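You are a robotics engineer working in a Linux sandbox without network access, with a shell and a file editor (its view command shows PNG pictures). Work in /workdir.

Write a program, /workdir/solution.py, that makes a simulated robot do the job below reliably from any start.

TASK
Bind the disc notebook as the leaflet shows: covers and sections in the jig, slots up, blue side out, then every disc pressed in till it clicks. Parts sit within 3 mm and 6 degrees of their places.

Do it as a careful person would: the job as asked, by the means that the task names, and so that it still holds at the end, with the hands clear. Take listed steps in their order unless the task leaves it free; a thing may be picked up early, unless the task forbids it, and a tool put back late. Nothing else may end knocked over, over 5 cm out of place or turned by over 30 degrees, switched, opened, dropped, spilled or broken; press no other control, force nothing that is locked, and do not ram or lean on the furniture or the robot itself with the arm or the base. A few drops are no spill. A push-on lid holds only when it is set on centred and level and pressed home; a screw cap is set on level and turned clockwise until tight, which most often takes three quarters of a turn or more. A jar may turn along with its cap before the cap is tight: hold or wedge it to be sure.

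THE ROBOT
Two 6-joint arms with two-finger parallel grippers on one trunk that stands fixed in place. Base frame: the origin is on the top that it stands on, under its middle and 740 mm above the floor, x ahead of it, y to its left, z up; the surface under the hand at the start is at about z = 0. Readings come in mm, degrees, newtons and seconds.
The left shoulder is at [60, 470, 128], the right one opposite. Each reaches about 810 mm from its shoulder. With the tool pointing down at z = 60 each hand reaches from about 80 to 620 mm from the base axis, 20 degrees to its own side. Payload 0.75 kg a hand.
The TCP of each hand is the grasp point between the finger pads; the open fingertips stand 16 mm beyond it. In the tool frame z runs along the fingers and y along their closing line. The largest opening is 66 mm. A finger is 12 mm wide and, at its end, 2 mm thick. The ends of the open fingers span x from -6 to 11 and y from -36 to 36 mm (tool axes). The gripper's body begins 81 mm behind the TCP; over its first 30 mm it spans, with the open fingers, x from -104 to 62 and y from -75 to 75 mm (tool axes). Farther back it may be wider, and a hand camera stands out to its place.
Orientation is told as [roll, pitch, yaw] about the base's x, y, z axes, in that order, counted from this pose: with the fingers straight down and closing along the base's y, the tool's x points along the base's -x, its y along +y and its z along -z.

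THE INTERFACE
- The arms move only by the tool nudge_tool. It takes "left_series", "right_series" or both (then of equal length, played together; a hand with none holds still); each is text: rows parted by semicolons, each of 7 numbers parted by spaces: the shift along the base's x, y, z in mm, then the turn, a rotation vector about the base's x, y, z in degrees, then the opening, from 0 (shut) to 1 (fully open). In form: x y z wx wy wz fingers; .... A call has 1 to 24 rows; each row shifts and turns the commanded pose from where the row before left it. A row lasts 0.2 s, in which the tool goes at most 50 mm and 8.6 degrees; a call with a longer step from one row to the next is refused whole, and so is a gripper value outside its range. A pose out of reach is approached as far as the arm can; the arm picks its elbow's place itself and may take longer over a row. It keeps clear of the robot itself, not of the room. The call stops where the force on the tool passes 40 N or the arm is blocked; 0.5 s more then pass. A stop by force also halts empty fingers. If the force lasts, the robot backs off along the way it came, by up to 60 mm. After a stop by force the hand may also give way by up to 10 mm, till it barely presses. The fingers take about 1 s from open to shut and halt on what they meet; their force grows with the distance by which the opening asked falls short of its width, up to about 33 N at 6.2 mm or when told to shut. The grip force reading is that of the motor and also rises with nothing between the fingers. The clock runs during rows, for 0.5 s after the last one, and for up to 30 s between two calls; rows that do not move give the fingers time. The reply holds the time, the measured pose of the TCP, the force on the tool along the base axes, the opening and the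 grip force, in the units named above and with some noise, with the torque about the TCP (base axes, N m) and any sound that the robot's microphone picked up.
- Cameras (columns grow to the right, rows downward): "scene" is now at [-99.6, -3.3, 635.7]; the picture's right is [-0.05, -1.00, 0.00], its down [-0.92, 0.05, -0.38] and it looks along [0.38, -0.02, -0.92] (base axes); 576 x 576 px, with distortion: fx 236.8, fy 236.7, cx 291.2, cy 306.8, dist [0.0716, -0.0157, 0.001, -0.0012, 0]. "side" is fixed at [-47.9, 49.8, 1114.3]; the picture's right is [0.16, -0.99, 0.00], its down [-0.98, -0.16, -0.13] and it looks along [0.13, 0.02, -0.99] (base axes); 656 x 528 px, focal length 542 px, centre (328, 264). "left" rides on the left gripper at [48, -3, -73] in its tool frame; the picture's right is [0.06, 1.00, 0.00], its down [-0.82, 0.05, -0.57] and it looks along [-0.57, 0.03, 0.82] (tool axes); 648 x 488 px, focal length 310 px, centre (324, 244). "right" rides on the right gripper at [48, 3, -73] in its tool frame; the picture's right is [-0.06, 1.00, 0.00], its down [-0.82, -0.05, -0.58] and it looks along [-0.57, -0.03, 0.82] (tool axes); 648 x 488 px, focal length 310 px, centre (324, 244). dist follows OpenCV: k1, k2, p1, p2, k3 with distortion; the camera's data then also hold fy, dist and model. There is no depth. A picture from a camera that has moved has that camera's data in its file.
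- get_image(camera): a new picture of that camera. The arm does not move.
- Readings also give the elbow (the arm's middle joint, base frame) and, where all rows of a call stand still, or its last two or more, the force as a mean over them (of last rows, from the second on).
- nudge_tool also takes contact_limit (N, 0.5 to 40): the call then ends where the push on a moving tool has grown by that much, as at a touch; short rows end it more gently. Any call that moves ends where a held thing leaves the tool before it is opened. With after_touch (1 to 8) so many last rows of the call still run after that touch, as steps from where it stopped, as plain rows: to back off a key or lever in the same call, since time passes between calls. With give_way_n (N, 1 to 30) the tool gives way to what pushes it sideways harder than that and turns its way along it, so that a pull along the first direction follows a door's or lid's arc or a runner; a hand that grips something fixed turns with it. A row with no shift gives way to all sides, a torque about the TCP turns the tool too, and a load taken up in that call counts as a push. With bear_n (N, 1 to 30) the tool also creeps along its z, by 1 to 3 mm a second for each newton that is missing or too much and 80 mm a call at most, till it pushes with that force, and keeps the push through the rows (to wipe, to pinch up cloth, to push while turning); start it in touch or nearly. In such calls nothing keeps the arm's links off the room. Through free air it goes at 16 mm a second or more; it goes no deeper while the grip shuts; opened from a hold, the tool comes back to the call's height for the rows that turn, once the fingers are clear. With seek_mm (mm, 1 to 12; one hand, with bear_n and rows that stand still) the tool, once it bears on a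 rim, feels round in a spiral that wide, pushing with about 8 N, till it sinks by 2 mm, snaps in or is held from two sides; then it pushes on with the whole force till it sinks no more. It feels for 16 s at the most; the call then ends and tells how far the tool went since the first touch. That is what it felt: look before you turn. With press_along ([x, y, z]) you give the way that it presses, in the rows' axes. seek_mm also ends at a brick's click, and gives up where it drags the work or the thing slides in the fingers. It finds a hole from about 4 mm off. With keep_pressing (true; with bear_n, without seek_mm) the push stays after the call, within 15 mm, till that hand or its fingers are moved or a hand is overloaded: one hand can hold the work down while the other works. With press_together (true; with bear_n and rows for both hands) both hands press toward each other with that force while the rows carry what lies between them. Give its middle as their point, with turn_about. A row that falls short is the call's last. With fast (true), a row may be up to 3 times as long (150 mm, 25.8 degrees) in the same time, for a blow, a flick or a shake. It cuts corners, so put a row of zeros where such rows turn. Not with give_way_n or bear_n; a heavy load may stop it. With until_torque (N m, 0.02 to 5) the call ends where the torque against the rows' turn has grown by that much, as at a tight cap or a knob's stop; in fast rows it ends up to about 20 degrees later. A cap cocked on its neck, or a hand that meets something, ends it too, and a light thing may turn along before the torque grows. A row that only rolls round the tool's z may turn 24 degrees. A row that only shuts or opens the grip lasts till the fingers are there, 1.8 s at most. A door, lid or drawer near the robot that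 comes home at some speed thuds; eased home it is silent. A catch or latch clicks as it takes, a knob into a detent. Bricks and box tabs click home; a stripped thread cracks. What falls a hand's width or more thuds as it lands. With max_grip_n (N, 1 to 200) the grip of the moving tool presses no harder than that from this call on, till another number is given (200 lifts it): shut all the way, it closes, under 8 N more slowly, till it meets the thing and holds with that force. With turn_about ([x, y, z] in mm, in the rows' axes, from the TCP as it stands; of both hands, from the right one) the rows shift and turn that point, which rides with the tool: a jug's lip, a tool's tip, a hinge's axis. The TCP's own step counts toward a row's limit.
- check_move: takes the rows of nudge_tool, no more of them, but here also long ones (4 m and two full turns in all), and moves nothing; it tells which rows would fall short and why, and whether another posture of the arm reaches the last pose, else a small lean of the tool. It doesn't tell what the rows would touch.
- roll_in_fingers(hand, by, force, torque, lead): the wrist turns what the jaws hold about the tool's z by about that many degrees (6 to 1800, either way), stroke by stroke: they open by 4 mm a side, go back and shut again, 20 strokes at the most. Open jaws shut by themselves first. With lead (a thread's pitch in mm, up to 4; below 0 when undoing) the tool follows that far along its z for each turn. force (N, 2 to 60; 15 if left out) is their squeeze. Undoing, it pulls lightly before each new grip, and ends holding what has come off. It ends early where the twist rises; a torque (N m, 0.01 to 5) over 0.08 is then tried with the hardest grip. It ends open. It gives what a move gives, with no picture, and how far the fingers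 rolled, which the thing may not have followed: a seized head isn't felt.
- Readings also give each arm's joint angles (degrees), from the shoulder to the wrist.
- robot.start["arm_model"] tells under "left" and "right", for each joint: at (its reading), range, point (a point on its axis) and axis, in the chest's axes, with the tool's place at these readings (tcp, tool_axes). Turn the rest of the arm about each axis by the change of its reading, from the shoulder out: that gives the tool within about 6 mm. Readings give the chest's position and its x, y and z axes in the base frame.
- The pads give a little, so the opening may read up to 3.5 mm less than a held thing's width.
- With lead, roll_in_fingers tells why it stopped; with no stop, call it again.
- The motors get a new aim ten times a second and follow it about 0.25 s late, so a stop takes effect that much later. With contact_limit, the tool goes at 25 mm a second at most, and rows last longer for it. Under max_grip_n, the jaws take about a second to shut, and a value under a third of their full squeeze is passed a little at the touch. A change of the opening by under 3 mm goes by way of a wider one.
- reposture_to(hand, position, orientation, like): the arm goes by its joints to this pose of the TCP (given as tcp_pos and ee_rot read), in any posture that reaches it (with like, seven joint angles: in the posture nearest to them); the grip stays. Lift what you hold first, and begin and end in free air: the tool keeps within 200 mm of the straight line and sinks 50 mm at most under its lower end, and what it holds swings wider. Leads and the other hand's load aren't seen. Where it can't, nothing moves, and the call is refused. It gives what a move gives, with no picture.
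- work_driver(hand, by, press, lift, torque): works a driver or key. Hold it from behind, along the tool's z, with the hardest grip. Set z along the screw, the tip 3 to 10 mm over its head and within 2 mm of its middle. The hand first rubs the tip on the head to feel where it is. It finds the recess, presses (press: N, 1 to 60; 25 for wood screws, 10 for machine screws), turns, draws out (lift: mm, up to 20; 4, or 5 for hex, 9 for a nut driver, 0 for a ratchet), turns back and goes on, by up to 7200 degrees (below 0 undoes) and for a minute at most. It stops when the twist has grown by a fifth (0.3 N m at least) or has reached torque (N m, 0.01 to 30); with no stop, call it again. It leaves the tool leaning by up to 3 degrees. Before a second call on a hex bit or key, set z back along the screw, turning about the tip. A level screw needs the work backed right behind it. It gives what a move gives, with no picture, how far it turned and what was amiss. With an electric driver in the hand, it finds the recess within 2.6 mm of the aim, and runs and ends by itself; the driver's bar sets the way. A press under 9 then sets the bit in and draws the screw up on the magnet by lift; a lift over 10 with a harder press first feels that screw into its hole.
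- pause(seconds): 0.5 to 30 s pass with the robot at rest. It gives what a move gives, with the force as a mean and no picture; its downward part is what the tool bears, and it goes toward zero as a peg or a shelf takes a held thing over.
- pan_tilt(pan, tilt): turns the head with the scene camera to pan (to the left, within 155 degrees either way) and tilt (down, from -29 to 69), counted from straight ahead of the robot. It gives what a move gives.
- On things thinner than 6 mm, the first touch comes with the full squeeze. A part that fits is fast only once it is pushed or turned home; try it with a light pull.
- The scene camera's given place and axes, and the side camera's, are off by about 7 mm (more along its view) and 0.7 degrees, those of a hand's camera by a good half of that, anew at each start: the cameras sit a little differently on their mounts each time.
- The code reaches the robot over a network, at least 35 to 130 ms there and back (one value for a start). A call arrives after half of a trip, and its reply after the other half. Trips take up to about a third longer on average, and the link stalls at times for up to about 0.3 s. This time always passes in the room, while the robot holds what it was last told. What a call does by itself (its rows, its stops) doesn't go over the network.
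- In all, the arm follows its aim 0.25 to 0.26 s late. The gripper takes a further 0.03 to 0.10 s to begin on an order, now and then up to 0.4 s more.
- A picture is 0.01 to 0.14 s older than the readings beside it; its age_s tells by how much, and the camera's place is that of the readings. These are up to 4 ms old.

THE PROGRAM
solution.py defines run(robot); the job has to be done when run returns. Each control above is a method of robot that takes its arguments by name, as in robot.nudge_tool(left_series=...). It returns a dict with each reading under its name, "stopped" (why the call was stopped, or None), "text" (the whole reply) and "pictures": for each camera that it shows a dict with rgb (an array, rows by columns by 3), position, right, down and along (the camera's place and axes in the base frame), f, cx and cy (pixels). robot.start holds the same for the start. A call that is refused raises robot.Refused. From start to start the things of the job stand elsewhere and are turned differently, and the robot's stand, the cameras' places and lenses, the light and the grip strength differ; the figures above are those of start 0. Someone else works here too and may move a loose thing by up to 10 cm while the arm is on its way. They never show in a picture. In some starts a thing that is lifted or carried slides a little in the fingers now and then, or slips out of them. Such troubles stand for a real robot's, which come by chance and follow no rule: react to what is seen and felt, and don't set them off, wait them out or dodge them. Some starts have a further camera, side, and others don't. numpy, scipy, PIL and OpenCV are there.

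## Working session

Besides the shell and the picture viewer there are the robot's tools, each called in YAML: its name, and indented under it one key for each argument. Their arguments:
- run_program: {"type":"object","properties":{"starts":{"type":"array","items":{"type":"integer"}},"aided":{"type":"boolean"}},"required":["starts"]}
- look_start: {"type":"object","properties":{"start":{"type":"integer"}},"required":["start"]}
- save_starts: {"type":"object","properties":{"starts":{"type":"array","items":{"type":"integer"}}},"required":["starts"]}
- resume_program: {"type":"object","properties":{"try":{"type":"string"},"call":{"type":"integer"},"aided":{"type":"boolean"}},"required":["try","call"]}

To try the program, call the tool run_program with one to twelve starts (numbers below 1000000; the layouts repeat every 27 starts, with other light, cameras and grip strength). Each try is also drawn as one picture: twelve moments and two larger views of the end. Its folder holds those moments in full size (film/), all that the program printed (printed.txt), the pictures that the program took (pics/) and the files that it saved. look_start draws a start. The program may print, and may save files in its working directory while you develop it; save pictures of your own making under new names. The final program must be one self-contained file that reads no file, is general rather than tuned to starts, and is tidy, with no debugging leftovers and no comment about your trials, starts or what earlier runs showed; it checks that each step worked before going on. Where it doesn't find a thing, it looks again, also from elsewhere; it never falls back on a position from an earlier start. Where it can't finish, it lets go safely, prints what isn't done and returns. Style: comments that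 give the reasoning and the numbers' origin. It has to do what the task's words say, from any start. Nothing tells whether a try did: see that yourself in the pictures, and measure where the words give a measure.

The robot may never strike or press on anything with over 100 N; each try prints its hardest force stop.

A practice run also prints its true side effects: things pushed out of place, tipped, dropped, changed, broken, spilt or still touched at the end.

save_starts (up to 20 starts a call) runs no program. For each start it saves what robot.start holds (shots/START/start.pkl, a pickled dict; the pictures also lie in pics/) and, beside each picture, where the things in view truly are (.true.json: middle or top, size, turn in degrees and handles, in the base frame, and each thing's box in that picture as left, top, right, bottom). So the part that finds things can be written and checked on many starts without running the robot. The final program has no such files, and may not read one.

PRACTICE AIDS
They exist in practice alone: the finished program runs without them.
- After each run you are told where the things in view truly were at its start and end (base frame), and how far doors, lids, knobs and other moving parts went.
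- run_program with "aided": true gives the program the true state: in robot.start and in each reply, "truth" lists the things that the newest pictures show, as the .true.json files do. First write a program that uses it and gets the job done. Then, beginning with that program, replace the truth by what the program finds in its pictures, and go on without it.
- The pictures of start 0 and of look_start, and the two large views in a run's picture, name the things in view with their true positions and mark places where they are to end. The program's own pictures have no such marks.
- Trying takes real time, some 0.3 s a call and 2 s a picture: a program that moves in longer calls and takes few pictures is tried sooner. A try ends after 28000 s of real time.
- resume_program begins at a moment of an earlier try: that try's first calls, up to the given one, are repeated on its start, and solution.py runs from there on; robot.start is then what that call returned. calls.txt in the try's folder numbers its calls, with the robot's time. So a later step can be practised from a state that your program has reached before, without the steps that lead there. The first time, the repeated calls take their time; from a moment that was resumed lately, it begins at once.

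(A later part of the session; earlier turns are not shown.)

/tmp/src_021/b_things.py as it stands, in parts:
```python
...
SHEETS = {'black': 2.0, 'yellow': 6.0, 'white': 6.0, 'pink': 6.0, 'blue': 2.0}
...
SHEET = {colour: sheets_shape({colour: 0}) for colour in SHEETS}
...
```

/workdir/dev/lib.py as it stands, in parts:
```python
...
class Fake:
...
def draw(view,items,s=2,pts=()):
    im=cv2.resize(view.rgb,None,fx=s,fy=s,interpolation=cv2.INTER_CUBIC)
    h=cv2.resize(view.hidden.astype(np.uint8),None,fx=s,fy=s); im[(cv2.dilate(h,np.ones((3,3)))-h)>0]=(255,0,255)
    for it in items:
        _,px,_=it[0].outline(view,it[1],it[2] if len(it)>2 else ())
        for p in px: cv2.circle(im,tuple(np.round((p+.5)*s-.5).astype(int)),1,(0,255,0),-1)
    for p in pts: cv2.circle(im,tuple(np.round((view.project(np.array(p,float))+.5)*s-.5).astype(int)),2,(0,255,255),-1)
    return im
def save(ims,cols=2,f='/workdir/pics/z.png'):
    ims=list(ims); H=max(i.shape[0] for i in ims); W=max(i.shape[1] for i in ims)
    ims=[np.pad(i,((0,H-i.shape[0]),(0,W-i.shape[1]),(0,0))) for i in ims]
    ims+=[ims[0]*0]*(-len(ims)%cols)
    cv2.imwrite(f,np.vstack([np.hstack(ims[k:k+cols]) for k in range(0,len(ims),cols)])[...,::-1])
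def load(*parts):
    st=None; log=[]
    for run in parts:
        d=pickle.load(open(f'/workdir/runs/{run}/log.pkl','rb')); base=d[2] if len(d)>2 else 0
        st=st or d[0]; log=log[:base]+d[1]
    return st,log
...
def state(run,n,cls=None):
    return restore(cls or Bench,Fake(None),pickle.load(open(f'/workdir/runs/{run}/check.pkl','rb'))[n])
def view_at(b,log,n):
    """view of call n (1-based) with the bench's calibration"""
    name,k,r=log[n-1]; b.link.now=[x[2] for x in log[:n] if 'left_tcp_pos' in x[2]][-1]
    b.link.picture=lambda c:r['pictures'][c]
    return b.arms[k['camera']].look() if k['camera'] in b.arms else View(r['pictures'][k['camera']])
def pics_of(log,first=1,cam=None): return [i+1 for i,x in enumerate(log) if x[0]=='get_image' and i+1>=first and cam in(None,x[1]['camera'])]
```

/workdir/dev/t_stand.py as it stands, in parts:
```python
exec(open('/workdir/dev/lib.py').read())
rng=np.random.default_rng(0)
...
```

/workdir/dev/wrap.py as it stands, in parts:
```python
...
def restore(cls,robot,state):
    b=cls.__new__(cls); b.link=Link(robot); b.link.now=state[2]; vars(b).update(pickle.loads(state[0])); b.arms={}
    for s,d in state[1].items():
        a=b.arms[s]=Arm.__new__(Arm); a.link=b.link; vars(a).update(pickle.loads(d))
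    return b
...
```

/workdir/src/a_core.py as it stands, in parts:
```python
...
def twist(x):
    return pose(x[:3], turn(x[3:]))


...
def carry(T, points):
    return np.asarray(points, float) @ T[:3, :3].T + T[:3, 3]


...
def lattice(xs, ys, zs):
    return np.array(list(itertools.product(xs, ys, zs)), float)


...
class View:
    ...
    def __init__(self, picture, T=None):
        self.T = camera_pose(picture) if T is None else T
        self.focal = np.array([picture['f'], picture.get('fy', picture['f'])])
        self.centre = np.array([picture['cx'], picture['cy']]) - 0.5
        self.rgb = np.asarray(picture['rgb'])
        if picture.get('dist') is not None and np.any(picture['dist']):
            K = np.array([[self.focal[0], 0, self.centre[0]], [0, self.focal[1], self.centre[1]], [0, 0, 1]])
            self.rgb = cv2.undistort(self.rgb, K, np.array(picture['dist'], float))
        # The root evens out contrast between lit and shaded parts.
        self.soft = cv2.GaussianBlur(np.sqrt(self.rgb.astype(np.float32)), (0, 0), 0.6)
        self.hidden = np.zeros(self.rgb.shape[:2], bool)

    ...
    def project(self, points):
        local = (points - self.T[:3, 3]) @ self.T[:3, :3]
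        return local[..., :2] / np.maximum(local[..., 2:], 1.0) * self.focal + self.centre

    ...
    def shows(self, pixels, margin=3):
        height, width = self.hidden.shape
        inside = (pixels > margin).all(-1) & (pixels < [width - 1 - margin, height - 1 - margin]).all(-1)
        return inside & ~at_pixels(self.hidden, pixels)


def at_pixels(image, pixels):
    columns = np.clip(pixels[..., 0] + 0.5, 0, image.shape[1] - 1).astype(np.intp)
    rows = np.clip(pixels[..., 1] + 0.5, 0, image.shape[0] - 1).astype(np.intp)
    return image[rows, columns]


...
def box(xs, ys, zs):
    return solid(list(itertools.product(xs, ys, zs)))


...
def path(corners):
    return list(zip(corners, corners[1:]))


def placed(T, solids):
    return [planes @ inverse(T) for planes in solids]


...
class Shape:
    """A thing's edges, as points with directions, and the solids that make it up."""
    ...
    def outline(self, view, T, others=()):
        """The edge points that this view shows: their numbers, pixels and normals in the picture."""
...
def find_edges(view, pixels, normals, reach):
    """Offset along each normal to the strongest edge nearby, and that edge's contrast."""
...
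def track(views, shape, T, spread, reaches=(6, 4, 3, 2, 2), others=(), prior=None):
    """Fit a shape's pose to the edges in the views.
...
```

View /workdir/pics/z.png

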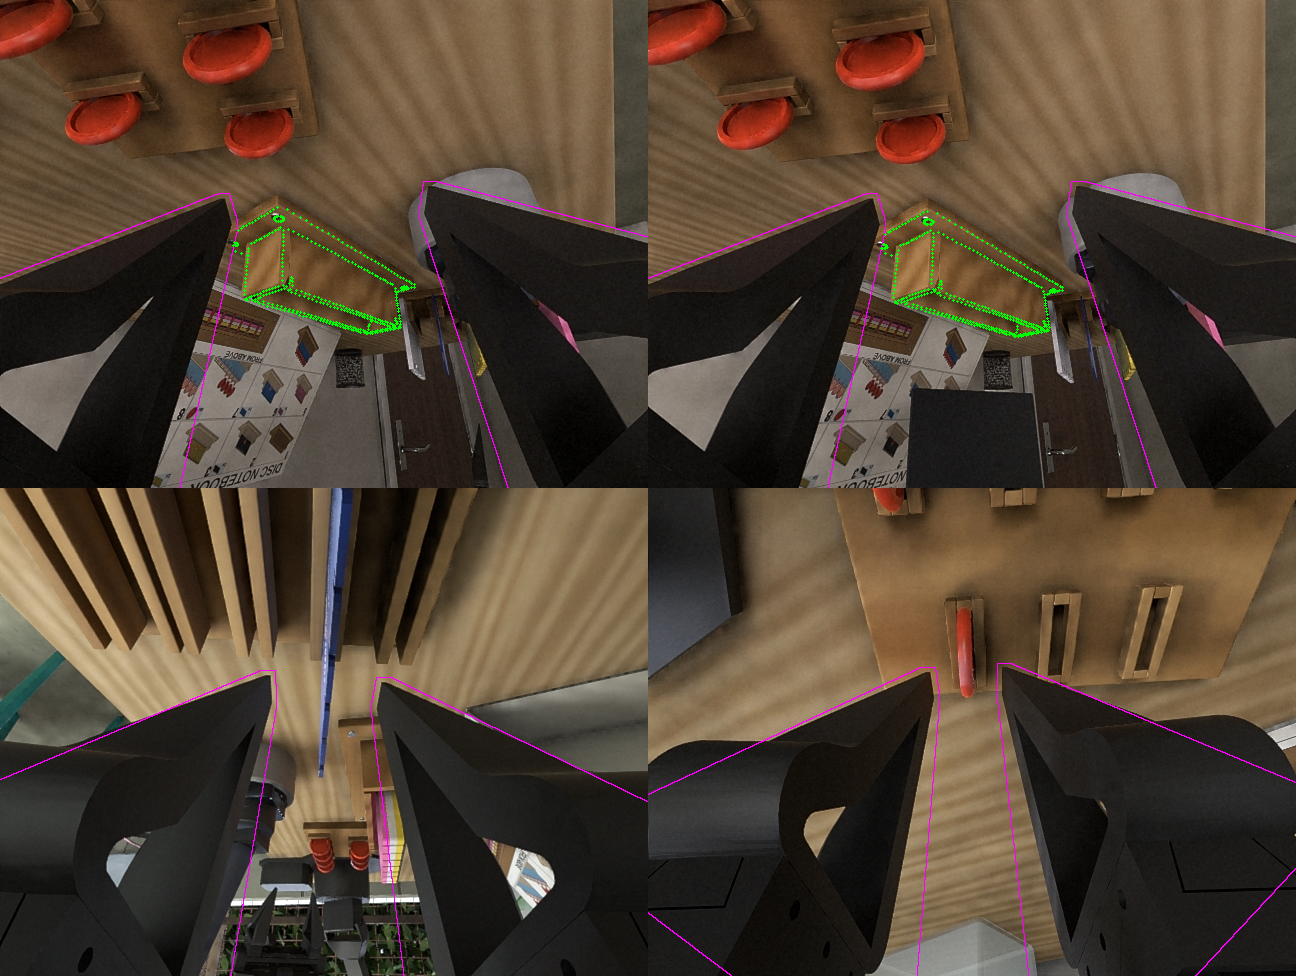

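```bash
cd /workdir && cat > dev/v1.py <<'E'
exec(open('/workdir/dev/lib.py').read())
def wood(view):
    rgb = cv2.GaussianBlur(view.rgb.astype(np.float32), (0, 0), 0.6) + 1
    pixels = view.project(lattice(np.arange(0, 400, 8), np.arange(-400, 401, 8), [0]))
    some = at_pixels(rgb, pixels[view.shows(pixels)])
    green, blue = some[:, 1] / some[:, 0], some[:, 2] / some[:, 0]
    woody = (green > 0.62) & (green < 0.95) & (blue > 0.35) & (blue < green - 0.12) & (some[:, 0] > 60)
    return np.median(some[woody], 0),woody.sum()
run='025_start2020'
st,log=load(run); b=state(run,209)
for n in (211,213,217,227):
    v=view_at(b,log,n); w,c=wood(v); print(n,w,w/w[0],c)
    rgb=v.rgb.astype(np.float32)*(np.array([1,.8,.55])/w).astype(np.float32); hsv=cv2.cvtColor(rgb,cv2.COLOR_RGB2HSV)
    if n==217:
        for y,xs in ((50,range(328,352,2)),(130,range(324,342,2)),(220,range(320,334,1))): print([tuple(np.round(hsv[y,x],2)) for x in xs][::1].__repr__().replace('np.float32','')); print(v.rgb[y,list(xs)].tolist())
run='025_start2014'
st,log=load(run); b=state(run,385)
for n in (409,411,416):
    v=view_at(b,log,n); w,c=wood(v); print(n,w,w/w[0],c)
    rgb=v.rgb.astype(np.float32)*(np.array([1,.8,.55])/w).astype(np.float32); hsv=cv2.cvtColor(rgb,cv2.COLOR_RGB2HSV)
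    if n==416:
        for y in (130,150,170,190): print([tuple(np.round(hsv[y,x],2)) for x in range(310,325,2)].__repr__().replace('np.float32',''))
E
python3 dev/v1.py
```

```text
211 [128.70 106.97  76.57] [1.00 0.83 0.59] 2696
213 [134.52 112.23  80.35] [1.00 0.83 0.60] 2875
217 [141.08 116.21  82.50] [1.00 0.82 0.58] 1439
[((19.78), (0.22), (0.57)), ((225.22), (0.37), (0.83)), ((226.86), (0.32), (1.09)), ((230.09), (0.26), (1.17)), ((227.11), (0.26), (1.34)), ((227.2), (0.32), (1.03)), ((224.92), (0.66), (0.55)), ((225.24), (0.64), (0.57)), ((227.24), (0.65), (0.56)), ((225.56), (0.64), (0.55)), ((244.63), (0.28), (0.4)), ((28.04), (0.41), (0.4))]
[[80, 70, 66], [74, 87, 124], [105, 119, 163], [121, 132, 175], [140, 155, 201], [99, 112, 154], [26, 40, 82], [29, 43, 86], [28, 40, 84], [28, 41, 82], [42, 42, 60], [56, 45, 35]]
[((335.31), (0.12), (0.51)), ((258.76), (0.09), (1.21)), ((240.82), (0.22), (1.06)), ((235.33), (0.23), (1.2)), ((228.13), (0.38), (0.59)), ((226.56), (0.46), (0.41)), ((228.4), (0.44), (0.41)), ((234.6), (0.39), (0.39)), ((8.0), (0.2), (0.34))]
[[72, 65, 71], [161, 161, 182], [117, 120, 159], [130, 137, 180], [52, 60, 89], [31, 38, 61], [32, 38, 61], [34, 37, 59], [48, 41, 41]]
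[((5.63), (0.11), (1.09)), ((252.76), (0.15), (1.23)), ((239.36), (0.21), (1.37)), ((234.18), (0.22), (1.43)), ((229.79), (0.34), (0.89)), ((226.6), (0.64), (0.49)), ((227.64), (0.64), (0.49)), ((229.72), (0.59), (0.49)), ((233.28), (0.5), (0.39)), ((325.44), (0.14), (0.43)), ((30.87), (0.28), (1.05)), ((35.48), (0.37), (1.18)), ((35.8), (0.4), (1.19)), ((35.8), (0.4), (1.19))]
[[154, 143, 146], [154, 153, 185], [154, 159, 206], [158, 167, 214], [83, 93, 134], [25, 36, 74], [25, 35, 73], [28, 36, 73], [28, 32, 59], [61, 54, 61], [148, 132, 114], [166, 145, 111], [168, 145, 107], [168, 145, 107]]
227 [142.97 117.48  83.58] [1.00 0.82 0.58] 1452
409 [131.27 106.21  74.03] [1.00 0.81 0.56] 539
411 [146.17 118.26  83.65] [1.00 0.81 0.57] 664
416 [127.92 100.56  67.13] [1.00 0.79 0.52] 404
[((10.23), (0.78), (1.25)), ((9.66), (0.81), (1.28)), ((9.53), (0.83), (1.22)), ((10.34), (0.84), (1.17)), ((10.52), (0.83), (1.11)), ((11.53), (0.84), (1.01)), ((13.11), (0.79), (0.8)), ((23.35), (1.0), (0.27))]
[((9.5), (0.77), (1.36)), ((7.97), (0.73), (1.44)), ((8.01), (0.72), (1.37)), ((9.67), (0.71), (1.29)), ((9.86), (0.8), (1.16)), ((8.43), (0.82), (1.06)), ((8.06), (0.74), (0.97)), ((0.0), (1.0), (0.22))]
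[((5.24), (0.42), (1.64)), ((0.61), (0.49), (1.61)), ((2.71), (0.49), (1.51)), ((1.38), (0.42), (1.5)), ((2.84), (0.54), (1.23)), ((5.44), (0.71), (1.09)), ((6.58), (0.75), (1.06)), ((6.68), (0.64), (0.59))]
[((19.75), (0.57), (0.91)), ((357.34), (0.34), (1.68)), ((356.58), (0.4), (1.59)), ((358.46), (0.44), (1.52)), ((0.43), (0.49), (1.31)), ((2.34), (0.54), (1.16)), ((4.96), (0.65), (0.99)), ((5.53), (0.56), (0.87))]
```

```bash
cd /workdir && grep -h "\] post" runs/02[235]_*/notes.txt; echo; for f in runs/02[235]_*/notes.txt; do echo $(basename $(dirname $f)) $(grep "in hand" $f | awk '{print $NF}') '|' $(grep "\] seated" $f | awk '{print $(NF-1)}') '|' $(grep "\] rack" $f | awk '{print $NF}'); done
```

```text
[53] post [ 0.40 -0.22 -0.20  0.01  0.03  0.18] 0.79
[54] post [ 1.81 -4.15 -2.25 -0.23  0.04 -0.10] 0.78
[54] post [-3.35  0.91 -1.09  0.13  0.36 -0.17] 0.73
[54] post [-0.80  0.89  1.16  0.30  0.23  0.16] 0.8
[54] post [-1.72  1.47  0.12  0.21  0.63  0.13] 0.82
[54] post [ 2.17 -1.57 -2.63 -0.22 -0.11  0.06] 0.79
[54] post [-0.59  0.41 -0.69  0.05  0.37  0.08] 0.78
[53] post [-0.12 -1.61  0.65 -0.03  0.26 -0.10] 0.71
[54] post [ 2.66 -2.35 -2.56 -0.28 -0.27  0.04] 0.81
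[53] post [ 0.25 -1.41 -1.15 -0.13  0.08  0.03] 0.77
[54] post [ 0.98 -2.22 -1.69 -0.17  0.04  0.15] 0.85
[54] post [ 1.17 -1.70 -2.85 -0.01  0.12  0.39] 0.7
[54] post [-1.00 -1.86 -0.89 -0.09  0.83  0.06] 0.6
[54] post [ 0.58 -0.12 -1.10  0.01  0.03 -0.03] 0.81
[54] post [ 1.55 -4.09 -3.71 -0.38  0.74  0.08] 0.61
[53] post [ 2.42 -2.89 -1.90  0.01  0.06  0.17] 0.79
[53] post [-2.05  0.87  1.33  0.28  0.70  0.09] 0.7
[54] post [ 1.39 -2.85 -2.55 -0.08  0.06  0.12] 0.78
[54] post [-1.30  0.07  0.95  0.21  0.21  0.22] 0.82
[54] post [ 1.30 -3.09 -2.26 -0.22 -0.00  0.02] 0.74
[54] post [0.09 0.30 1.35 0.22 0.22 0.06] 0.73
[53] post [ 2.05 -2.78 -2.51 -0.26  0.07  0.22] 0.77
[54] post [-3.18  0.95 -1.03  0.06  0.56 -0.10] 0.73
[53] post [-0.59  1.26  0.91  0.19  0.24  0.15] 0.73
[53] post [ 4.28 -4.88 -4.66 -0.55 -0.06  0.07] 0.75
[54] post [ 0.06 -1.80 -0.78  0.01  0.11  0.06] 0.75
[53] post [-2.86  1.06  1.03  0.20  0.45  0.18] 0.71
[53] post [ 1.69 -1.22 -1.57 -0.02  0.07  0.04] 0.77
[53] post [-0.43  0.18 -0.65  0.10  0.46  0.10] 0.73
[54] post [ 0.65 -1.89 -2.34 -0.07  0.44  0.20] 0.72
[54] post [ 0.05 -0.89  0.90  0.29  0.20  0.21] 0.64
[54] post [ 3.99 -3.60 -4.52 -0.59  0.01  0.01] 0.73
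[54] post [ 1.64 -2.37 -3.34 -0.22 -0.12  0.16] 0.73
[54] post [ 0.21 -1.06  0.02  0.04  0.04  0.09] 0.78
[54] post [-0.40 -6.52  2.17 -1.09 -2.84 -0.91] 0.68
[54] post [ 1.30 -2.57 -2.17 -0.01  0.21  0.28] 0.61

022_start28 0.8 0.84 0.99 0.98 0.94 0.97 0.85 0.95 0.98 0.94 | 0.93 0.85 0.83 0.82 0.91 | 0.76 0.68 0.83 0.72 0.79 0.65 0.86
022_start32 0.81 0.81 0.99 0.96 0.92 0.91 0.96 0.95 0.91 0.88 | 0.88 0.82 0.82 0.76 0.85 | 0.62 0.55 0.71 0.64 0.73 0.57
022_start39 0.76 0.79 0.99 0.99 0.95 0.99 1.0 0.99 0.95 0.96 | 0.86 0.83 0.81 0.79 0.88 | 0.62 0.63 0.66 0.64 0.88 0.81
022_start40 0.81 0.81 0.98 0.94 0.94 0.98 0.98 0.99 0.96 0.89 | 0.89 0.86 0.87 0.88 0.87 0.91 0.85 | 0.71 0.72 0.77 0.76 0.9 0.8
022_start44 0.79 0.83 0.97 0.93 0.98 0.97 0.96 0.96 0.97 0.88 | 0.87 0.87 0.79 0.78 0.9 | 0.73 0.75 0.9 0.92 0.92 0.89
022_start45 0.76 0.81 1.0 0.92 1.0 0.98 1.0 0.98 0.98 0.9 | 0.92 0.87 0.76 0.76 0.92 | 0.74 0.64 0.72 0.71 0.71 0.83
022_start46 0.8 0.83 0.99 0.89 0.91 0.94 1.0 0.96 0.94 0.87 | 0.84 0.89 0.77 0.8 0.91 | 0.75 0.65 0.63 0.61 0.85 0.83
022_start48 0.79 0.8 0.98 0.97 0.85 0.93 0.93 0.95 0.88 0.78 | 0.85 0.79 0.72 0.74 0.8 | 0.67 0.66 0.71 0.62 0.83 0.75
022_start50 0.76 0.8 0.99 0.96 0.94 0.95 0.89 0.98 0.83 0.96 | 0.91 0.81 0.75 0.8 0.9 | 0.72 0.75 0.85 0.88 0.93 0.86
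022_start51 0.81 0.83 0.96 0.95 0.97 0.96 0.98 0.97 0.96 0.95 | 0.88 0.79 0.87 0.79 0.92 | 0.73 0.73 0.81 0.7 0.9 0.82
022_start52 0.79 0.82 1.0 1.0 0.9 0.98 0.97 0.98 0.99 0.95 | 0.87 0.89 0.81 0.74 0.97 | 0.61 0.6 0.68 0.58 0.61 0.82
022_start53 0.82 0.78 0.89 0.87 0.86 0.94 0.98 0.95 0.97 0.82 | 0.88 0.78 0.74 0.79 0.86 | 0.75 0.69 0.81 0.85 0.95 0.8 0.84
023_start1001 0.76 0.75 0.87 0.71 | 0.86 0.8 | 0.69 0.66 0.73 0.61
023_start1002 0.79 0.82 0.98 0.92 1.0 0.95 1.0 0.97 0.98 0.93 | 0.89 0.87 0.86 0.8 0.88 | 0.63 0.64 0.57 0.66 0.86 0.76
023_start1003 0.82 0.81 0.95 0.81 0.96 0.86 0.88 0.93 0.81 0.76 | 0.9 0.8 0.79 0.77 0.8 0.81 | 0.6 0.67 0.68 0.61 0.91 0.79
023_start1004 0.74 0.83 1.0 0.97 0.91 0.98 0.96 0.98 0.98 0.87 | 0.87 0.77 0.81 0.74 0.85 | 0.77 0.75 0.82 0.69 0.82 0.81
023_start1005 0.79 0.79 0.99 0.86 0.92 0.92 0.96 0.91 0.9 0.72 | 0.9 0.8 0.82 0.76 0.72 | 0.62 0.59 0.67 0.59 0.85 0.73
023_start1006 0.77 0.81 0.93 0.92 0.87 0.95 0.92 0.93 0.94 0.93 | 0.85 0.83 0.8 0.79 0.85 | 0.7 0.67 0.79 0.86 0.92 0.82
023_start1007 0.89 0.84 0.99 0.99 0.97 0.96 0.98 0.98 0.99 0.91 | 0.89 0.86 0.85 0.86 0.92 | 0.56 0.58 0.75 0.6 0.72 0.8
023_start1008 0.84 0.78 0.98 0.86 0.86 0.9 0.97 0.95 0.95 0.92 | 0.9 0.8 0.77 0.79 0.94 0.92 | 0.57 0.64 0.61 0.74 0.87 0.81 0.84
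023_start1009 0.8 0.84 1.0 0.97 0.89 0.93 0.98 0.95 0.99 0.88 | 0.8 0.79 0.78 0.7 0.81 | 0.74 0.75 0.82 0.71 0.84 0.76
023_start1010 0.83 0.83 1.0 0.91 0.98 0.96 0.91 0.97 0.94 0.92 | 0.87 0.82 0.81 0.78 0.92 | 0.75 0.73 0.81 0.71 0.89 0.89
023_start1011 0.72 0.79 1.0 0.97 0.99 0.98 0.99 0.97 0.84 0.9 | 0.86 0.85 0.85 0.8 0.91 | 0.56 0.58 0.57 0.67 0.89 0.81
023_start1012 0.81 0.76 0.95 0.84 0.95 0.9 0.95 0.9 0.88 0.81 | 0.87 0.85 0.86 0.89 0.86 0.84 0.86 | 0.72 0.71 0.8 0.91 0.94 0.83
025_start2013 0.81 0.8 0.99 0.8 0.96 0.92 0.99 0.9 0.97 0.85 | 0.91 0.85 0.89 0.85 0.88 0.87 | 0.72 0.71 0.71 0.72 0.86 0.76
025_start2014 0.77 0.84 0.98 0.96 0.96 0.99 0.99 0.95 0.89 0.85 | 0.89 0.79 0.77 0.7 0.84 | 0.7 0.69 0.78 0.72 0.89 0.81 0.78
025_start2015 0.77 0.8 0.95 0.92 0.95 0.93 0.98 0.99 0.97 0.83 | 0.91 0.85 0.86 0.76 0.94 | 0.62 0.62 0.85 0.82 0.68 0.84
025_start2016 0.77 0.8 0.99 0.96 0.99 0.99 1.0 1.0 0.97 0.91 | 0.89 0.83 0.85 0.82 0.86 | 0.6 0.56 0.53 0.7 0.79 0.83 0.83
025_start2017 0.82 0.82 0.96 0.89 0.92 0.97 0.99 0.96 0.66 0.46 | 0.9 0.82 0.8 0.82 0.44 0.46 0.47 0.47 0.51 | 0.64 0.48 0.67 0.66 0.83 0.63
025_start2018 0.78 0.77 0.91 0.72 0.84 0.85 0.97 0.91 0.86 0.74 | 0.91 0.82 0.78 0.82 0.81 | 0.71 0.63 0.81 0.84 0.91 0.82
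025_start2019 0.86 0.78 0.94 0.91 0.9 0.94 0.93 0.95 0.91 0.86 | 0.85 0.85 0.84 0.75 0.8 | 0.71 0.7 0.75 0.65 0.84 0.78
025_start2020 0.8 0.78 0.99 0.86 0.96 0.92 0.99 0.98 | 0.84 0.85 0.83 0.79 | 0.66 0.59 0.76 0.68 0.82 0.88 0.89 0.85 0.87
025_start2021 0.79 0.82 0.92 0.9 0.89 0.9 0.96 0.94 0.99 0.86 | 0.85 0.79 0.75 0.77 0.83 | 0.74 0.72 0.78 0.69 0.91 0.85
025_start2022 0.81 0.82 0.96 0.98 0.9 0.99 0.98 0.97 1.0 0.95 | 0.91 0.82 0.86 0.8 0.91 | 0.66 0.71 0.75 0.67 0.94 0.86
025_start2023 0.81 0.78 | 0.36 0.4 0.41 0.45 0.42 | 0.62 0.56
025_start2024 0.82 0.73 0.98 0.78 0.96 0.91 0.98 0.93 0.93 0.82 | 0.82 0.82 0.78 0.78 0.82 | 0.61 0.61 0.75 0.67 0.78 0.77
```

```bash
cd /workdir && df -h . | tail -1; du -sh runs; ls -la runs/025_start2014/log.pkl; free -g; python3 - <<'E'
import json,glob
for th in json.load(open('/workdir/shots/0/pics/000_scene.true.json'))['things']: print({k:v for k,v in th.items() if k!='box'})
E
```

```text
/dev/vda        252G   11G   72G  13% /
7.8G	runs
-rw-r--r-- 1 agent agent 105457392 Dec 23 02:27 runs/025_start2014/log.pkl
               total        used        free      shared  buff/cache   available
Mem:               3           0           3           0           0           3
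Swap:              0           0           0
{'name': 'black back cover', 'centre': [48.0, 201.0, 62.0], 'size': [178.0, 2.0, 100.0], 'yaw': -86.0, 'tilt': 2, 'foot_top_z': [12.0, 112.0]}
{'name': 'yellow leaf section', 'centre': [94.0, 204.0, 62.0], 'size': [178.0, 6.0, 100.0], 'yaw': -86.0, 'tilt': 0, 'foot_top_z': [12.0, 112.0]}
{'name': 'white leaf section', 'centre': [184.0, 210.0, 62.0], 'size': [178.0, 6.0, 100.0], 'yaw': -86.0, 'tilt': 0, 'foot_top_z': [12.0, 112.0]}
{'name': 'pink leaf section', 'centre': [4.0, 198.0, 62.0], 'size': [178.0, 6.0, 100.0], 'yaw': -86.0, 'tilt': 0, 'foot_top_z': [12.0, 112.0]}
{'name': 'blue front cover', 'centre': [140.0, 207.0, 62.0], 'size': [178.0, 2.0, 100.0], 'yaw': -86.0, 'tilt': 2, 'foot_top_z': [12.0, 112.0]}
{'name': 'binding disc', 'centre': [72.0, -222.0, 32.0], 'size': [5.0, 36.0, 36.0], 'yaw': -111.0, 'tilt': 4, 'foot_top_z': [13.0, 51.0]}
{'name': 'binding disc', 'centre': [58.0, -259.0, 32.0], 'size': [5.0, 36.0, 36.0], 'yaw': -111.0, 'tilt': 4, 'foot_top_z': [13.0, 51.0]}
{'name': 'binding disc', 'centre': [43.0, -296.0, 32.0], 'size': [5.0, 36.0, 36.0], 'yaw': -111.0, 'tilt': 4, 'foot_top_z': [13.0, 51.0]}
{'name': 'binding disc', 'centre': [29.0, -334.0, 32.0], 'size': [5.0, 36.0, 36.0], 'yaw': -111.0, 'tilt': 4, 'foot_top_z': [13.0, 51.0]}
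{'name': 'binding disc', 'centre': [130.0, -266.0, 32.0], 'size': [5.0, 36.0, 36.0], 'yaw': -111.0, 'tilt': 4, 'foot_top_z': [13.0, 51.0]}
{'name': 'binding disc', 'centre': [116.0, -303.0, 32.0], 'size': [5.0, 36.0, 36.0], 'yaw': -111.0, 'tilt': 4, 'foot_top_z': [13.0, 51.0]}
{'name': 'binding disc', 'centre': [101.0, -340.0, 32.0], 'size': [5.0, 36.0, 36.0], 'yaw': -111.0, 'tilt': 4, 'foot_top_z': [13.0, 51.0]}
{'name': 'disc notebook leaflet', 'centre': [472.0, -106.0, 133.0], 'size': [420.0, 193.0, 265.0], 'yaw': -105.0, 'tilt': 0, 'foot_top_z': [0.0, 265.0]}
{'name': 'disc stand', 'centre': [82.0, -290.0, 11.0], 'size': [170.0, 124.0, 22.0], 'yaw': -111.0, 'tilt': 0, 'foot_top_z': [0.0, 22.0]}
{'name': 'pen pot', 'centre': [560.0, 470.0, 49.0], 'size': [80.0, 80.0, 98.0], 'yaw': -90.0, 'tilt': 0, 'foot_top_z': [0.0, 98.0]}
{'name': 'left clip', 'centre': [539.0, -453.0, 64.0], 'handles': [[539.0, -452.0, 50.0]], 'moves': 'turns', 'axis': [0.98, 0.21, 0.0], 'pivot': [540.0, -454.0, 78.0], 'now': -0.0, 'shut_open': [0.0, 100.0]}
```

```bash
cd /workdir && cat > dev/cases.py <<'E'
exec(open('/workdir/dev/lib.py').read())
import re
from multiprocessing import Pool
cv2.setNumThreads(1)
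def note(*a): pass
RUNS=[os.path.basename(d) for d in sorted(glob.glob('/workdir/runs/02[235]_*'))]
def nums(s): return np.array([float(x) for x in re.findall(r'-?\d+\.\d+',s)])
class Run:
    def __init__(s,run):
        s.run=run; s.st,s.log=load(run); s.ck=pickle.load(open(f'/workdir/runs/{run}/check.pkl','rb'))
        s.notes=[(int(m.group(1)),m.group(2)) for m in (re.match(r'\[(\d+)\] (.*)',l) for l in open(f'/workdir/runs/{run}/notes.txt')) if m]
    def bench(s,n,after=False):
        k=min([k for k in s.ck if k>=n] or [max(s.ck)]) if after else max([k for k in s.ck if k<n] or [min(s.ck)])
        return restore(Bench,Fake(None),s.ck[k])
    def views(s,b,n,count=1): 
        out=[view_at(b,s.log,k) for k in [k for k in pics_of(s.log) if k<=n][-count:]]
        return out
    def find(s,pat): return [(n,t) for n,t in s.notes if re.match(pat,t)]
def pmap(f,runs=None):
    with Pool(2) as p: 
        for r in p.imap(f,runs or RUNS): 
            if isinstance(r,str): print(r,flush=True)
            yield r
E
cat > dev/v1.py <<'E'
exec(open('/workdir/dev/cases.py').read())
R=Run('022_start44'); n,t=R.find('rack')[-1]; b=R.bench(n); vs=R.views(b,n,2)
def rack_shape(px=70,py=115,pz=12,fx=65,inner=4.5,outer=12.5,fz=42):
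    edges,solids=[],[box((-px,px),(-py,py),(0,pz))]
    edges+=path([(px,py,pz),(px,-py,pz),(-px,-py,pz),(-px,py,pz),(px,py,pz)])
    for bay in range(-2,3):
        for s in (1,-1):
            a,b=45*bay+s*inner,45*bay+s*outer
            solids.append(box((-fx,fx),(a,b),(pz,fz)))
            edges+=path([(fx,a,fz),(fx,b,fz),(-fx,b,fz),(-fx,a,fz),(fx,a,fz)])
    return Shape(edges,solids)
S=rack_shape()
ims=[draw(v,[(S,b.rack)],3)[0:900,200:1600] for v in vs]
save(ims,1)
E
python3 dev/v1.py
```

```text
(no output)
```

View /workdir/pics/z.png

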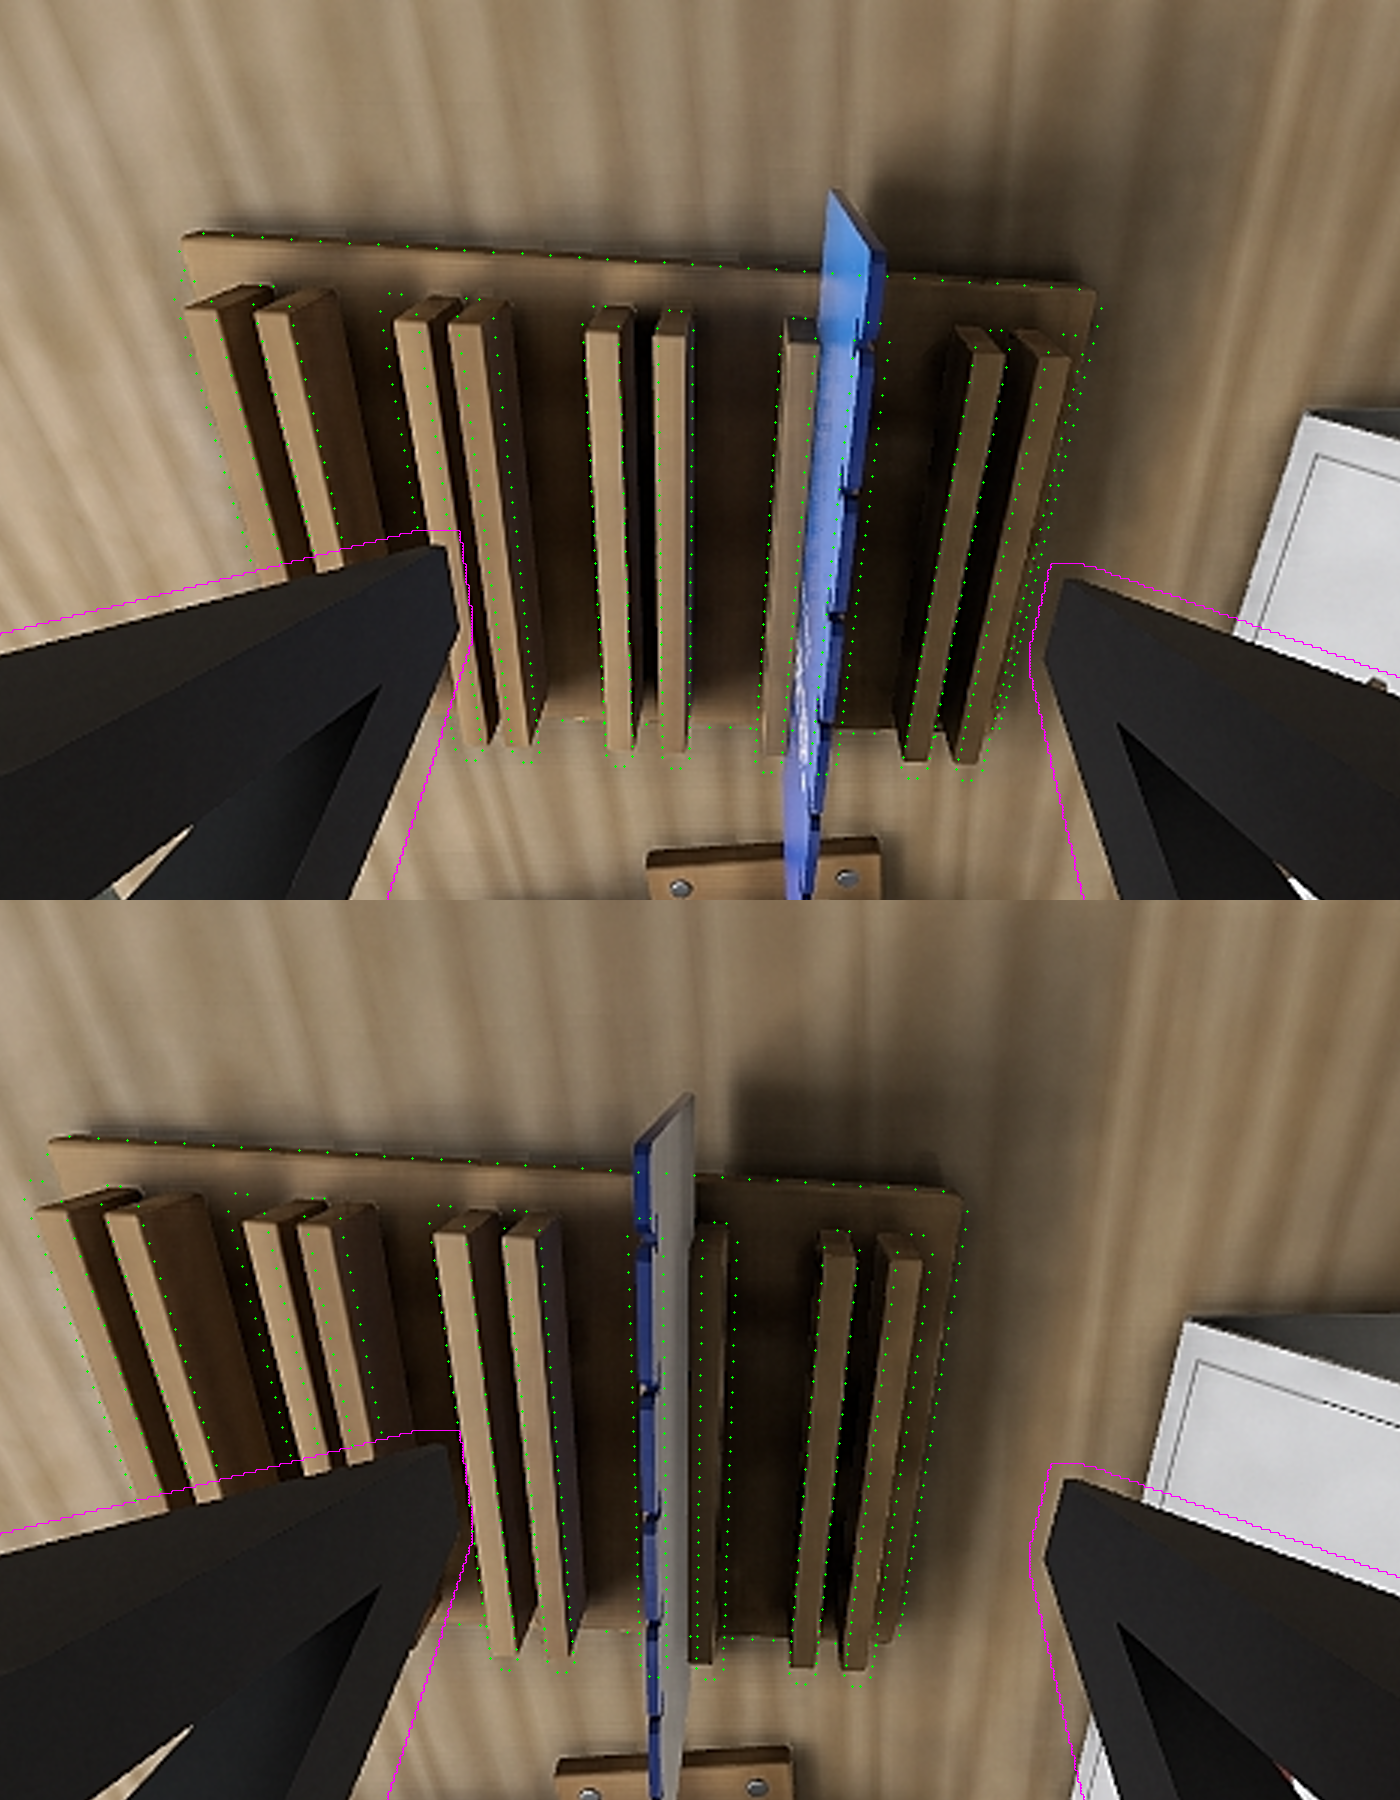

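```bash
cd /workdir && cat > dev/t_rackfit.py <<'E'
exec(open('/workdir/dev/cases.py').read())
def rack_shape(bays,left,p):
    px,py,pz,fx,thin,thick,w,fz=p
    edges,solids=[],[box((-px,px),(-py,py),(0,pz))]
    edges+=path([(px,py,pz),(px,-py,pz),(-px,-py,pz),(-px,py,pz),(px,py,pz)])
    for c,bay in bays.items():
        for s in (1,-1):
            inner=thin if SHEETS[c]<3 else thick
            a,b=45*bay+s*inner,45*bay+s*(inner+w)
            solids.append(box((-fx,fx),(a,b),(pz,fz)))
            edges+=path([(fx,a,fz),(fx,b,fz),(-fx,b,fz),(-fx,a,fz),(fx,a,fz)])
    return edges,solids
data=[]
for run in ['022_start44','022_start45','022_start50','023_start1010','025_start2021','025_start2013','023_start1006','023_start1004']:
    R=Run(run); n,t=R.find('rack')[-1]; b=R.bench(n); data.append((b.bays,b.rack,R.views(b,n,2),placed(b.bay('blue'),SHEET['blue'].solids)))
p=np.array([70,114,12,60,2.5,4.5,8,42.])
for it,reach in enumerate((4,3,2,2,2)):
    ms=[]
    for k,(bays,T,vs,oth) in enumerate(data):
        S=Shape(*rack_shape(bays,[],p)); f=track(vs,S,T,(4,4,1,.3,.3,2),(reach,2),oth); T=f.T; data[k]=(bays,T,vs,oth)
        E0=np.array(rack_shape(bays,[],p)[0]); a=E0[S.labels,0]; d=E0[S.labels,1]-a; u=((S.points-a)*d).sum(1)/(d*d).sum(1)
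        for v in vs:
            seen,px,nr=S.outline(v,T,oth); off,con=find_edges(v,px,nr,reach); g=con>0.4
            ms.append((k,v,S.labels[seen][g],u[seen][g],(px+nr*off[:,None])[g],nr[g]))
    def res(x):
        out=[]; Es=[np.array(rack_shape(d[0],[],x[:8])[0]) for d in data]
        for k,v,l,u,q,nr in ms:
            P=Es[k][l,0]+(Es[k][l,1]-Es[k][l,0])*u[:,None]
            out.append(((v.project(carry(data[k][1]@twist(x[8+6*k:14+6*k]),P))-q)*nr).sum(1))
        pr=[(np.r_[data[k][1][2,3]+x[10+6*k],x[11+6*k:13+6*k]]/(1,.3,.3)) for k in range(len(data))]
        return np.concatenate(out+pr)
    r=least_squares(res,np.r_[p,np.zeros(6*len(data))],loss='cauchy',f_scale=.5,max_nfev=8); p=r.x[:8]; print(p,f.share,[round(d[1][2,3],1) for d in data],flush=True)
E
time python3 dev/t_rackfit.py
```

```text
[ 69.58 114.48  10.76  59.62   2.24   3.84   7.78  41.46] 0.5548885077186964 [np.float64(-1.1), np.float64(-0.5), np.float64(-0.7), np.float64(-0.9), np.float64(-1.2), np.float64(-0.2), np.float64(-1.1), np.float64(-0.2)]
[ 69.56 114.52  10.66  59.63   2.25   3.85   7.76  41.40] 0.8981064021641119 [np.float64(-0.8), np.float64(0.7), np.float64(0.2), np.float64(-0.6), np.float64(-0.2), np.float64(0.2), np.float64(-0.8), np.float64(1.3)]
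[ 69.53 114.52  10.72  59.61   2.25   3.85   7.76  41.40] 0.8972046889089269 [np.float64(-0.7), np.float64(0.7), np.float64(0.3), np.float64(-0.6), np.float64(-0.1), np.float64(0.3), np.float64(-0.7), np.float64(1.4)]
[ 69.52 114.53  10.72  59.61   2.25   3.85   7.76  41.41] 0.8945945945945946 [np.float64(-0.7), np.float64(0.7), np.float64(0.3), np.float64(-0.6), np.float64(-0.0), np.float64(0.4), np.float64(-0.7), np.float64(1.4)]
[ 69.52 114.53  10.72  59.60   2.25   3.85   7.76  41.41] 0.8981981981981982 [np.float64(-0.7), np.float64(0.7), np.float64(0.3), np.float64(-0.6), np.float64(-0.1), np.float64(0.4), np.float64(-0.7), np.float64(1.4)]
real	0m21.711s
user	0m27.085s
sys	0m0.609s
```

```bash
cd /workdir && python3 - <<'E'
import re,glob,numpy as np
np.set_printoptions(precision=2,suppress=True,linewidth=200)
def nums(s): return np.array([float(x) for x in re.findall(r'-?\d+\.\d+',s)])
for key in ('lowered','in hand','seated','felt','pinch'):
    rows=[]
    for f in sorted(glob.glob('runs/02[235]_*/notes.txt')):
        for l in open(f):
            if re.match(r'\[\d+\] '+key,l): rows.append((f[5:-10],l.strip(),nums(l)))
    A=np.array([r[2] for r in rows]); print(key,len(A)); 
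    for q in (0,2,50,98,100): print(q,np.percentile(A,q,axis=0))
    if key=='lowered': 
        for r in rows:
            if r[2][2]>2.8: print(r[:2])
    if key=='in hand':
        for r in rows:
            if abs(r[2][0])>3.5 or abs(r[2][2])>4 or abs(r[2][4])>2.5: print(r[:2])
    if key=='felt':
        for r in rows: print(r[:2])
E
```

```text
lowered 172
0 [-2.26 -5.91 -1.94 -2.15 -0.56 -0.41 -2.3  -3.7  -1.   12.04]
2 [-1.59 -1.09 -0.88 -0.36 -0.42 -0.28 -2.   -2.77  0.9  13.16]
50 [-0.01 -0.07  0.71 -0.04 -0.1   0.   -0.3  -1.2   2.55 37.36]
98 [ 1.75  1.43  3.11  0.41  0.26  0.34  1.2   2.46  5.06 42.41]
100 [ 2.91  2.08 17.02  0.45  0.32  0.49  1.6   4.4  16.1  46.62]
('022_start40', '[234] lowered [-2.26  0.08  3.16 -0.32 -0.56  0.08] [-0.3, -0.4, 2.2] 36.06')
('023_start1005', '[108] lowered [-0.87 -0.95  3.65 -0.26 -0.02 -0.10] [-0.4, -1.2, 1.8] 38.96')
('023_start1012', '[116] lowered [-0.95 -1.15  2.82 -0.36 -0.52 -0.10] [-0.1, -1.8, 2.1] 43.81')
('025_start2013', '[199] lowered [ 0.67  0.19  3.03 -0.15 -0.34 -0.02] [-1.0, -1.8, 2.6] 41.51')
('025_start2017', '[241] lowered [ 2.91 -0.74  9.28 -0.78 -0.12  0.26] [-0.2, 2.5, 8.9] 46.62')
('025_start2023', '[81] lowered [ 0.91 -5.91 17.02 -2.15 -0.02  0.49] [-0.8, -0.7, 16.1] 31.57')
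in hand 344
0 [-25.36  -2.44  -5.63  -0.88  -2.09  -3.38   0.46]
2 [-3.38 -1.05 -3.41 -0.59 -0.65 -0.57  0.74]
50 [-0.46  0.08 -0.1   0.07 -0.03  0.25  0.93]
98 [2.55 1.61 1.91 0.52 0.59 1.52 1.  ]
100 [14.66  2.68  3.02  2.71  0.81  2.5   1.  ]
('022_start40', '[223] in hand [ 0.01  0.05 -5.17  0.13 -0.29  0.24] 0.98')
('022_start51', '[153] in hand [-1.66  0.00 -4.61  0.36 -0.34 -0.08] 0.97')
('023_start1001', '[107] in hand [-5.06  1.01  0.34 -0.02 -0.29  0.05] 0.71')
('023_start1007', '[140] in hand [-4.74 -0.20 -0.18  0.41 -0.23 -0.63] 0.97')
('023_start1007', '[218] in hand [-3.97 -0.10  0.80  0.19 -0.03 -0.42] 0.99')
('023_start1011', '[180] in hand [-4.45 -0.23 -1.26  0.59  0.48 -0.43] 0.99')
('025_start2015', '[98] in hand [-1.33 -0.06 -4.31  0.19  0.15  0.09] 0.95')
('025_start2015', '[181] in hand [-1.68 -0.11 -5.13  0.22  0.13  0.13] 0.98')
('025_start2017', '[227] in hand [ 3.96 -0.68 -0.70  0.51  0.81 -3.38] 0.66')
('025_start2017', '[234] in hand [ 4.87 -0.38  0.34 -0.18 -0.68 -0.17] 0.46')
('025_start2021', '[71] in hand [-1.09  0.10 -5.24 -0.02 -1.10  0.48] 0.79')
('025_start2021', '[189] in hand [-0.89  0.09 -5.63  0.29 -2.09  0.16] 0.96')
('025_start2023', '[70] in hand [-25.36   0.54  -2.12   1.90  -0.99   2.07] 0.81')
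('025_start2023', '[75] in hand [14.66 -0.94 -3.09  2.71  0.07 -0.45] 0.78')
seated 187
0 [-10.55 108.5    0.36]
2 [ -9.7  109.19   0.43]
50 [ -0.83 111.36   0.83]
98 [  3.49 118.69   0.92]
100 [  8.8  138.68   0.97]
felt 6
0 [110.34]
2 [110.35]
50 [110.66]
98 [110.84]
100 [110.85]
('022_start40', '[136] felt 110.65')
('022_start40', '[192] felt 110.85')
('023_start1008', '[265] felt 110.67')
('023_start1012', '[131] felt 110.41')
('023_start1012', '[192] felt 110.34')
('025_start2013', '[216] felt 110.73')
pinch 153
0 [ 1.9  -3.01 -1.61 -4.47 -0.48 -0.24 -0.46]
2 [ 1.9  -2.59 -1.1  -4.   -0.3  -0.16 -0.44]
50 [13.6  -0.49  0.43 -1.66  0.18  0.13 -0.1 ]
98 [21.8   1.02  1.82 -0.03  0.63  0.43  0.18]
100 [22.    1.3   2.95  0.52  0.74  0.55  0.2 ]
```

```bash
cd /workdir && python3 - <<'E'
import re,glob,numpy as np
np.set_printoptions(precision=2,suppress=True,linewidth=200)
def nums(s): return np.array([float(x) for x in re.findall(r'-?\d+\.\d+',s)])
rows={}
for f in sorted(glob.glob('runs/02[235]_*/notes.txt')):
    last=None
    for l in open(f):
        m=re.match(r'\[\d+\] (black|yellow|white|pink|blue|disc|last look|front|stand|check|held|pack|sight|mount|over)\b',l)
        if not m: continue
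        k=m.group(1); v=nums(l)
        if k in('black','yellow','white','pink','blue','disc'): last=k
        if k=='last look': k='last '+last
        if k=='check': 
            for x in v: rows.setdefault(k,[]).append([x])
            continue
        if k=='held' and len(v)<6: print(f,l); continue
        if k=='stand': k+=l.split()[2]; v=v[-1:]
        rows.setdefault(k,[]).append(v)
for k,A in rows.items():
    A=np.array(A); print(k,len(A),'\n   ',np.min(A,0),np.percentile(A,5,axis=0)[-2:],np.median(A,0)[-2:],np.max(A,0))
print(sorted(x[-1] for x in rows['front']))
E
```

```text
mount 72 
    [0.85] [0.88] [1.] [1.]
sight 540 
    [0.55] [0.74] [0.87] [0.95]
black 73 
    [-1.    2.22 -0.25 -1.84 -0.46 -0.34  0.58  0.75] [0.66 0.81] [0.76 0.97] [ 0.96  3.11  0.3  -1.09  0.26  0.32  0.87  1.  ]
front 36 
    [1. 1.] [1. 1.] [1. 1.] [1. 1.]
last black 37 
    [-0.97 -0.14 -0.02 -0.37 -3.06 -1.01  0.35  0.53] [0.56 0.63] [0.72 0.83] [0.89 0.51 0.36 0.95 1.54 0.68 0.89 1.  ]
yellow 35 
    [-0.22 -0.08 -0.06 -0.23 -0.2  -0.26  0.66  0.96] [0.75 1.  ] [0.88 1.  ] [0.58 0.47 0.51 0.44 0.14 0.06 0.96 1.  ]
last yellow 35 
    [-1.19 -0.18 -0.5  -0.5  -1.03 -0.25  0.61  0.83] [0.69 0.83] [0.94 1.  ] [1.11 0.51 1.08 0.29 1.64 0.62 1.   1.  ]
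white 35 
    [-0.16 -0.1  -0.55 -0.3  -0.29 -0.11  0.71  0.95] [0.81 1.  ] [0.92 1.  ] [0.26 0.2  0.32 0.5  0.2  0.08 0.97 1.  ]
last white 35 
    [-0.95 -0.17  0.   -0.48 -1.27 -0.34  0.61  0.73] [0.7 0.8] [0.91 0.89] [1.13 0.67 1.2  0.26 1.61 0.58 1.   1.  ]
pink 35 
    [-20.75  -0.12  -0.13  -0.28  -0.29  -0.17   0.8    0.96] [0.83 0.97] [0.9 1. ] [0.24 0.15 1.02 0.54 0.23 0.18 0.95 1.  ]
last pink 35 
    [-1.08 -0.12 -0.68 -0.44 -1.38 -0.16  0.58  0.83] [0.7  0.83] [0.96 1.  ] [1.1  0.59 1.13 0.35 1.31 0.78 1.   1.  ]
blue 40 
    [-2.08 -1.9  -0.22 -0.19 -0.34 -0.36  0.67  0.41] [0.74 0.49] [0.82 0.69] [8.67 0.05 0.33 2.12 0.11 0.02 0.9  0.97]
last blue 40 
    [-0.85 -0.16 -0.27 -0.45 -2.18 -0.96  0.33  0.  ] [0.54 0.  ] [0.69 0.6 ] [1.01 0.44 0.37 1.24 0.52 0.78 0.87 0.92]
pack 34 
    [-1.6   0.82] [-1.2   0.86] [0.4  0.95] [0.9  1.04]
stand[ 151 
    [0.88] [0.93] [0.96] [0.99]
disc 236 
    [ -1.52  -3.97  -3.14 -12.15  -4.16  -4.89   0.47   0.63] [0.52 0.74] [0.62 0.88] [4.23 1.75 2.57 8.05 1.72 4.46 0.83 1.  ]
last disc 236 
    [-1.59 -1.62 -0.55 -3.15 -1.29 -2.67  0.25  0.12] [0.4  0.46] [0.64 0.8 ] [1.43 0.9  0.41 2.33 0.96 4.07 0.92 1.  ]
held 227 
    [-1.7   0.   11.6  -1.2  -1.4   0.39] [-0.7   0.99] [0.6 1.1] [13.1  0.  23.8  1.2  2.   1.2]
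over 226 
    [-1.17 -1.25 15.58] [-0.77 16.73] [ 0.03 18.02] [ 1.25  1.53 21.78]
check 217 
    [0.76] [0.83] [0.9] [1.]
stand[124.40 1 
    [0.93] [0.93] [0.93] [0.93]
stand[141.40 1 
    [0.91] [0.91] [0.91] [0.91]
stand[142.40 1 
    [0.93] [0.93] [0.93] [0.93]
stand[142.20 1 
    [0.9] [0.9] [0.9] [0.9]
stand[142.60 1 
    [0.92] [0.92] [0.92] [0.92]
stand[142.00 1 
    [0.92] [0.92] [0.92] [0.92]
stand[144.00 1 
    [0.93] [0.93] [0.93] [0.93]
stand[126.60 1 
    [0.97] [0.97] [0.97] [0.97]
stand[147.60 1 
    [0.94] [0.94] [0.94] [0.94]
stand[147.20 1 
    [0.96] [0.96] [0.96] [0.96]
stand[147.80 2 
    [0.95] [0.95] [0.95] [0.96]
stand[146.40 1 
    [0.92] [0.92] [0.92] [0.92]
stand[150.00 1 
    [0.96] [0.96] [0.96] [0.96]
stand12 71 
    [0.85] [0.9] [0.96] [0.99]
stand40 4 
    [0.85] [0.85] [0.91] [0.96]
[np.float64(1.0), np.float64(1.0), np.float64(1.0), np.float64(1.0), np.float64(1.0), np.float64(1.0), np.float64(1.0), np.float64(1.0), np.float64(1.0), np.float64(1.0), np.float64(1.0), np.float64(1.0), np.float64(1.0), np.float64(1.0), np.float64(1.0), np.float64(1.0), np.float64(1.0), np.float64(1.0), np.float64(1.0), np.float64(1.0), np.float64(1.0), np.float64(1.0), np.float64(1.0), np.float64(1.0), np.float64(1.0), np.float64(1.0), np.float64(1.0), np.float64(1.0), np.float64(1.0), np.float64(1.0), np.float64(1.0), np.float64(1.0), np.float64(1.0), np.float64(1.0), np.float64(1.0), np.float64(1.0)]
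```

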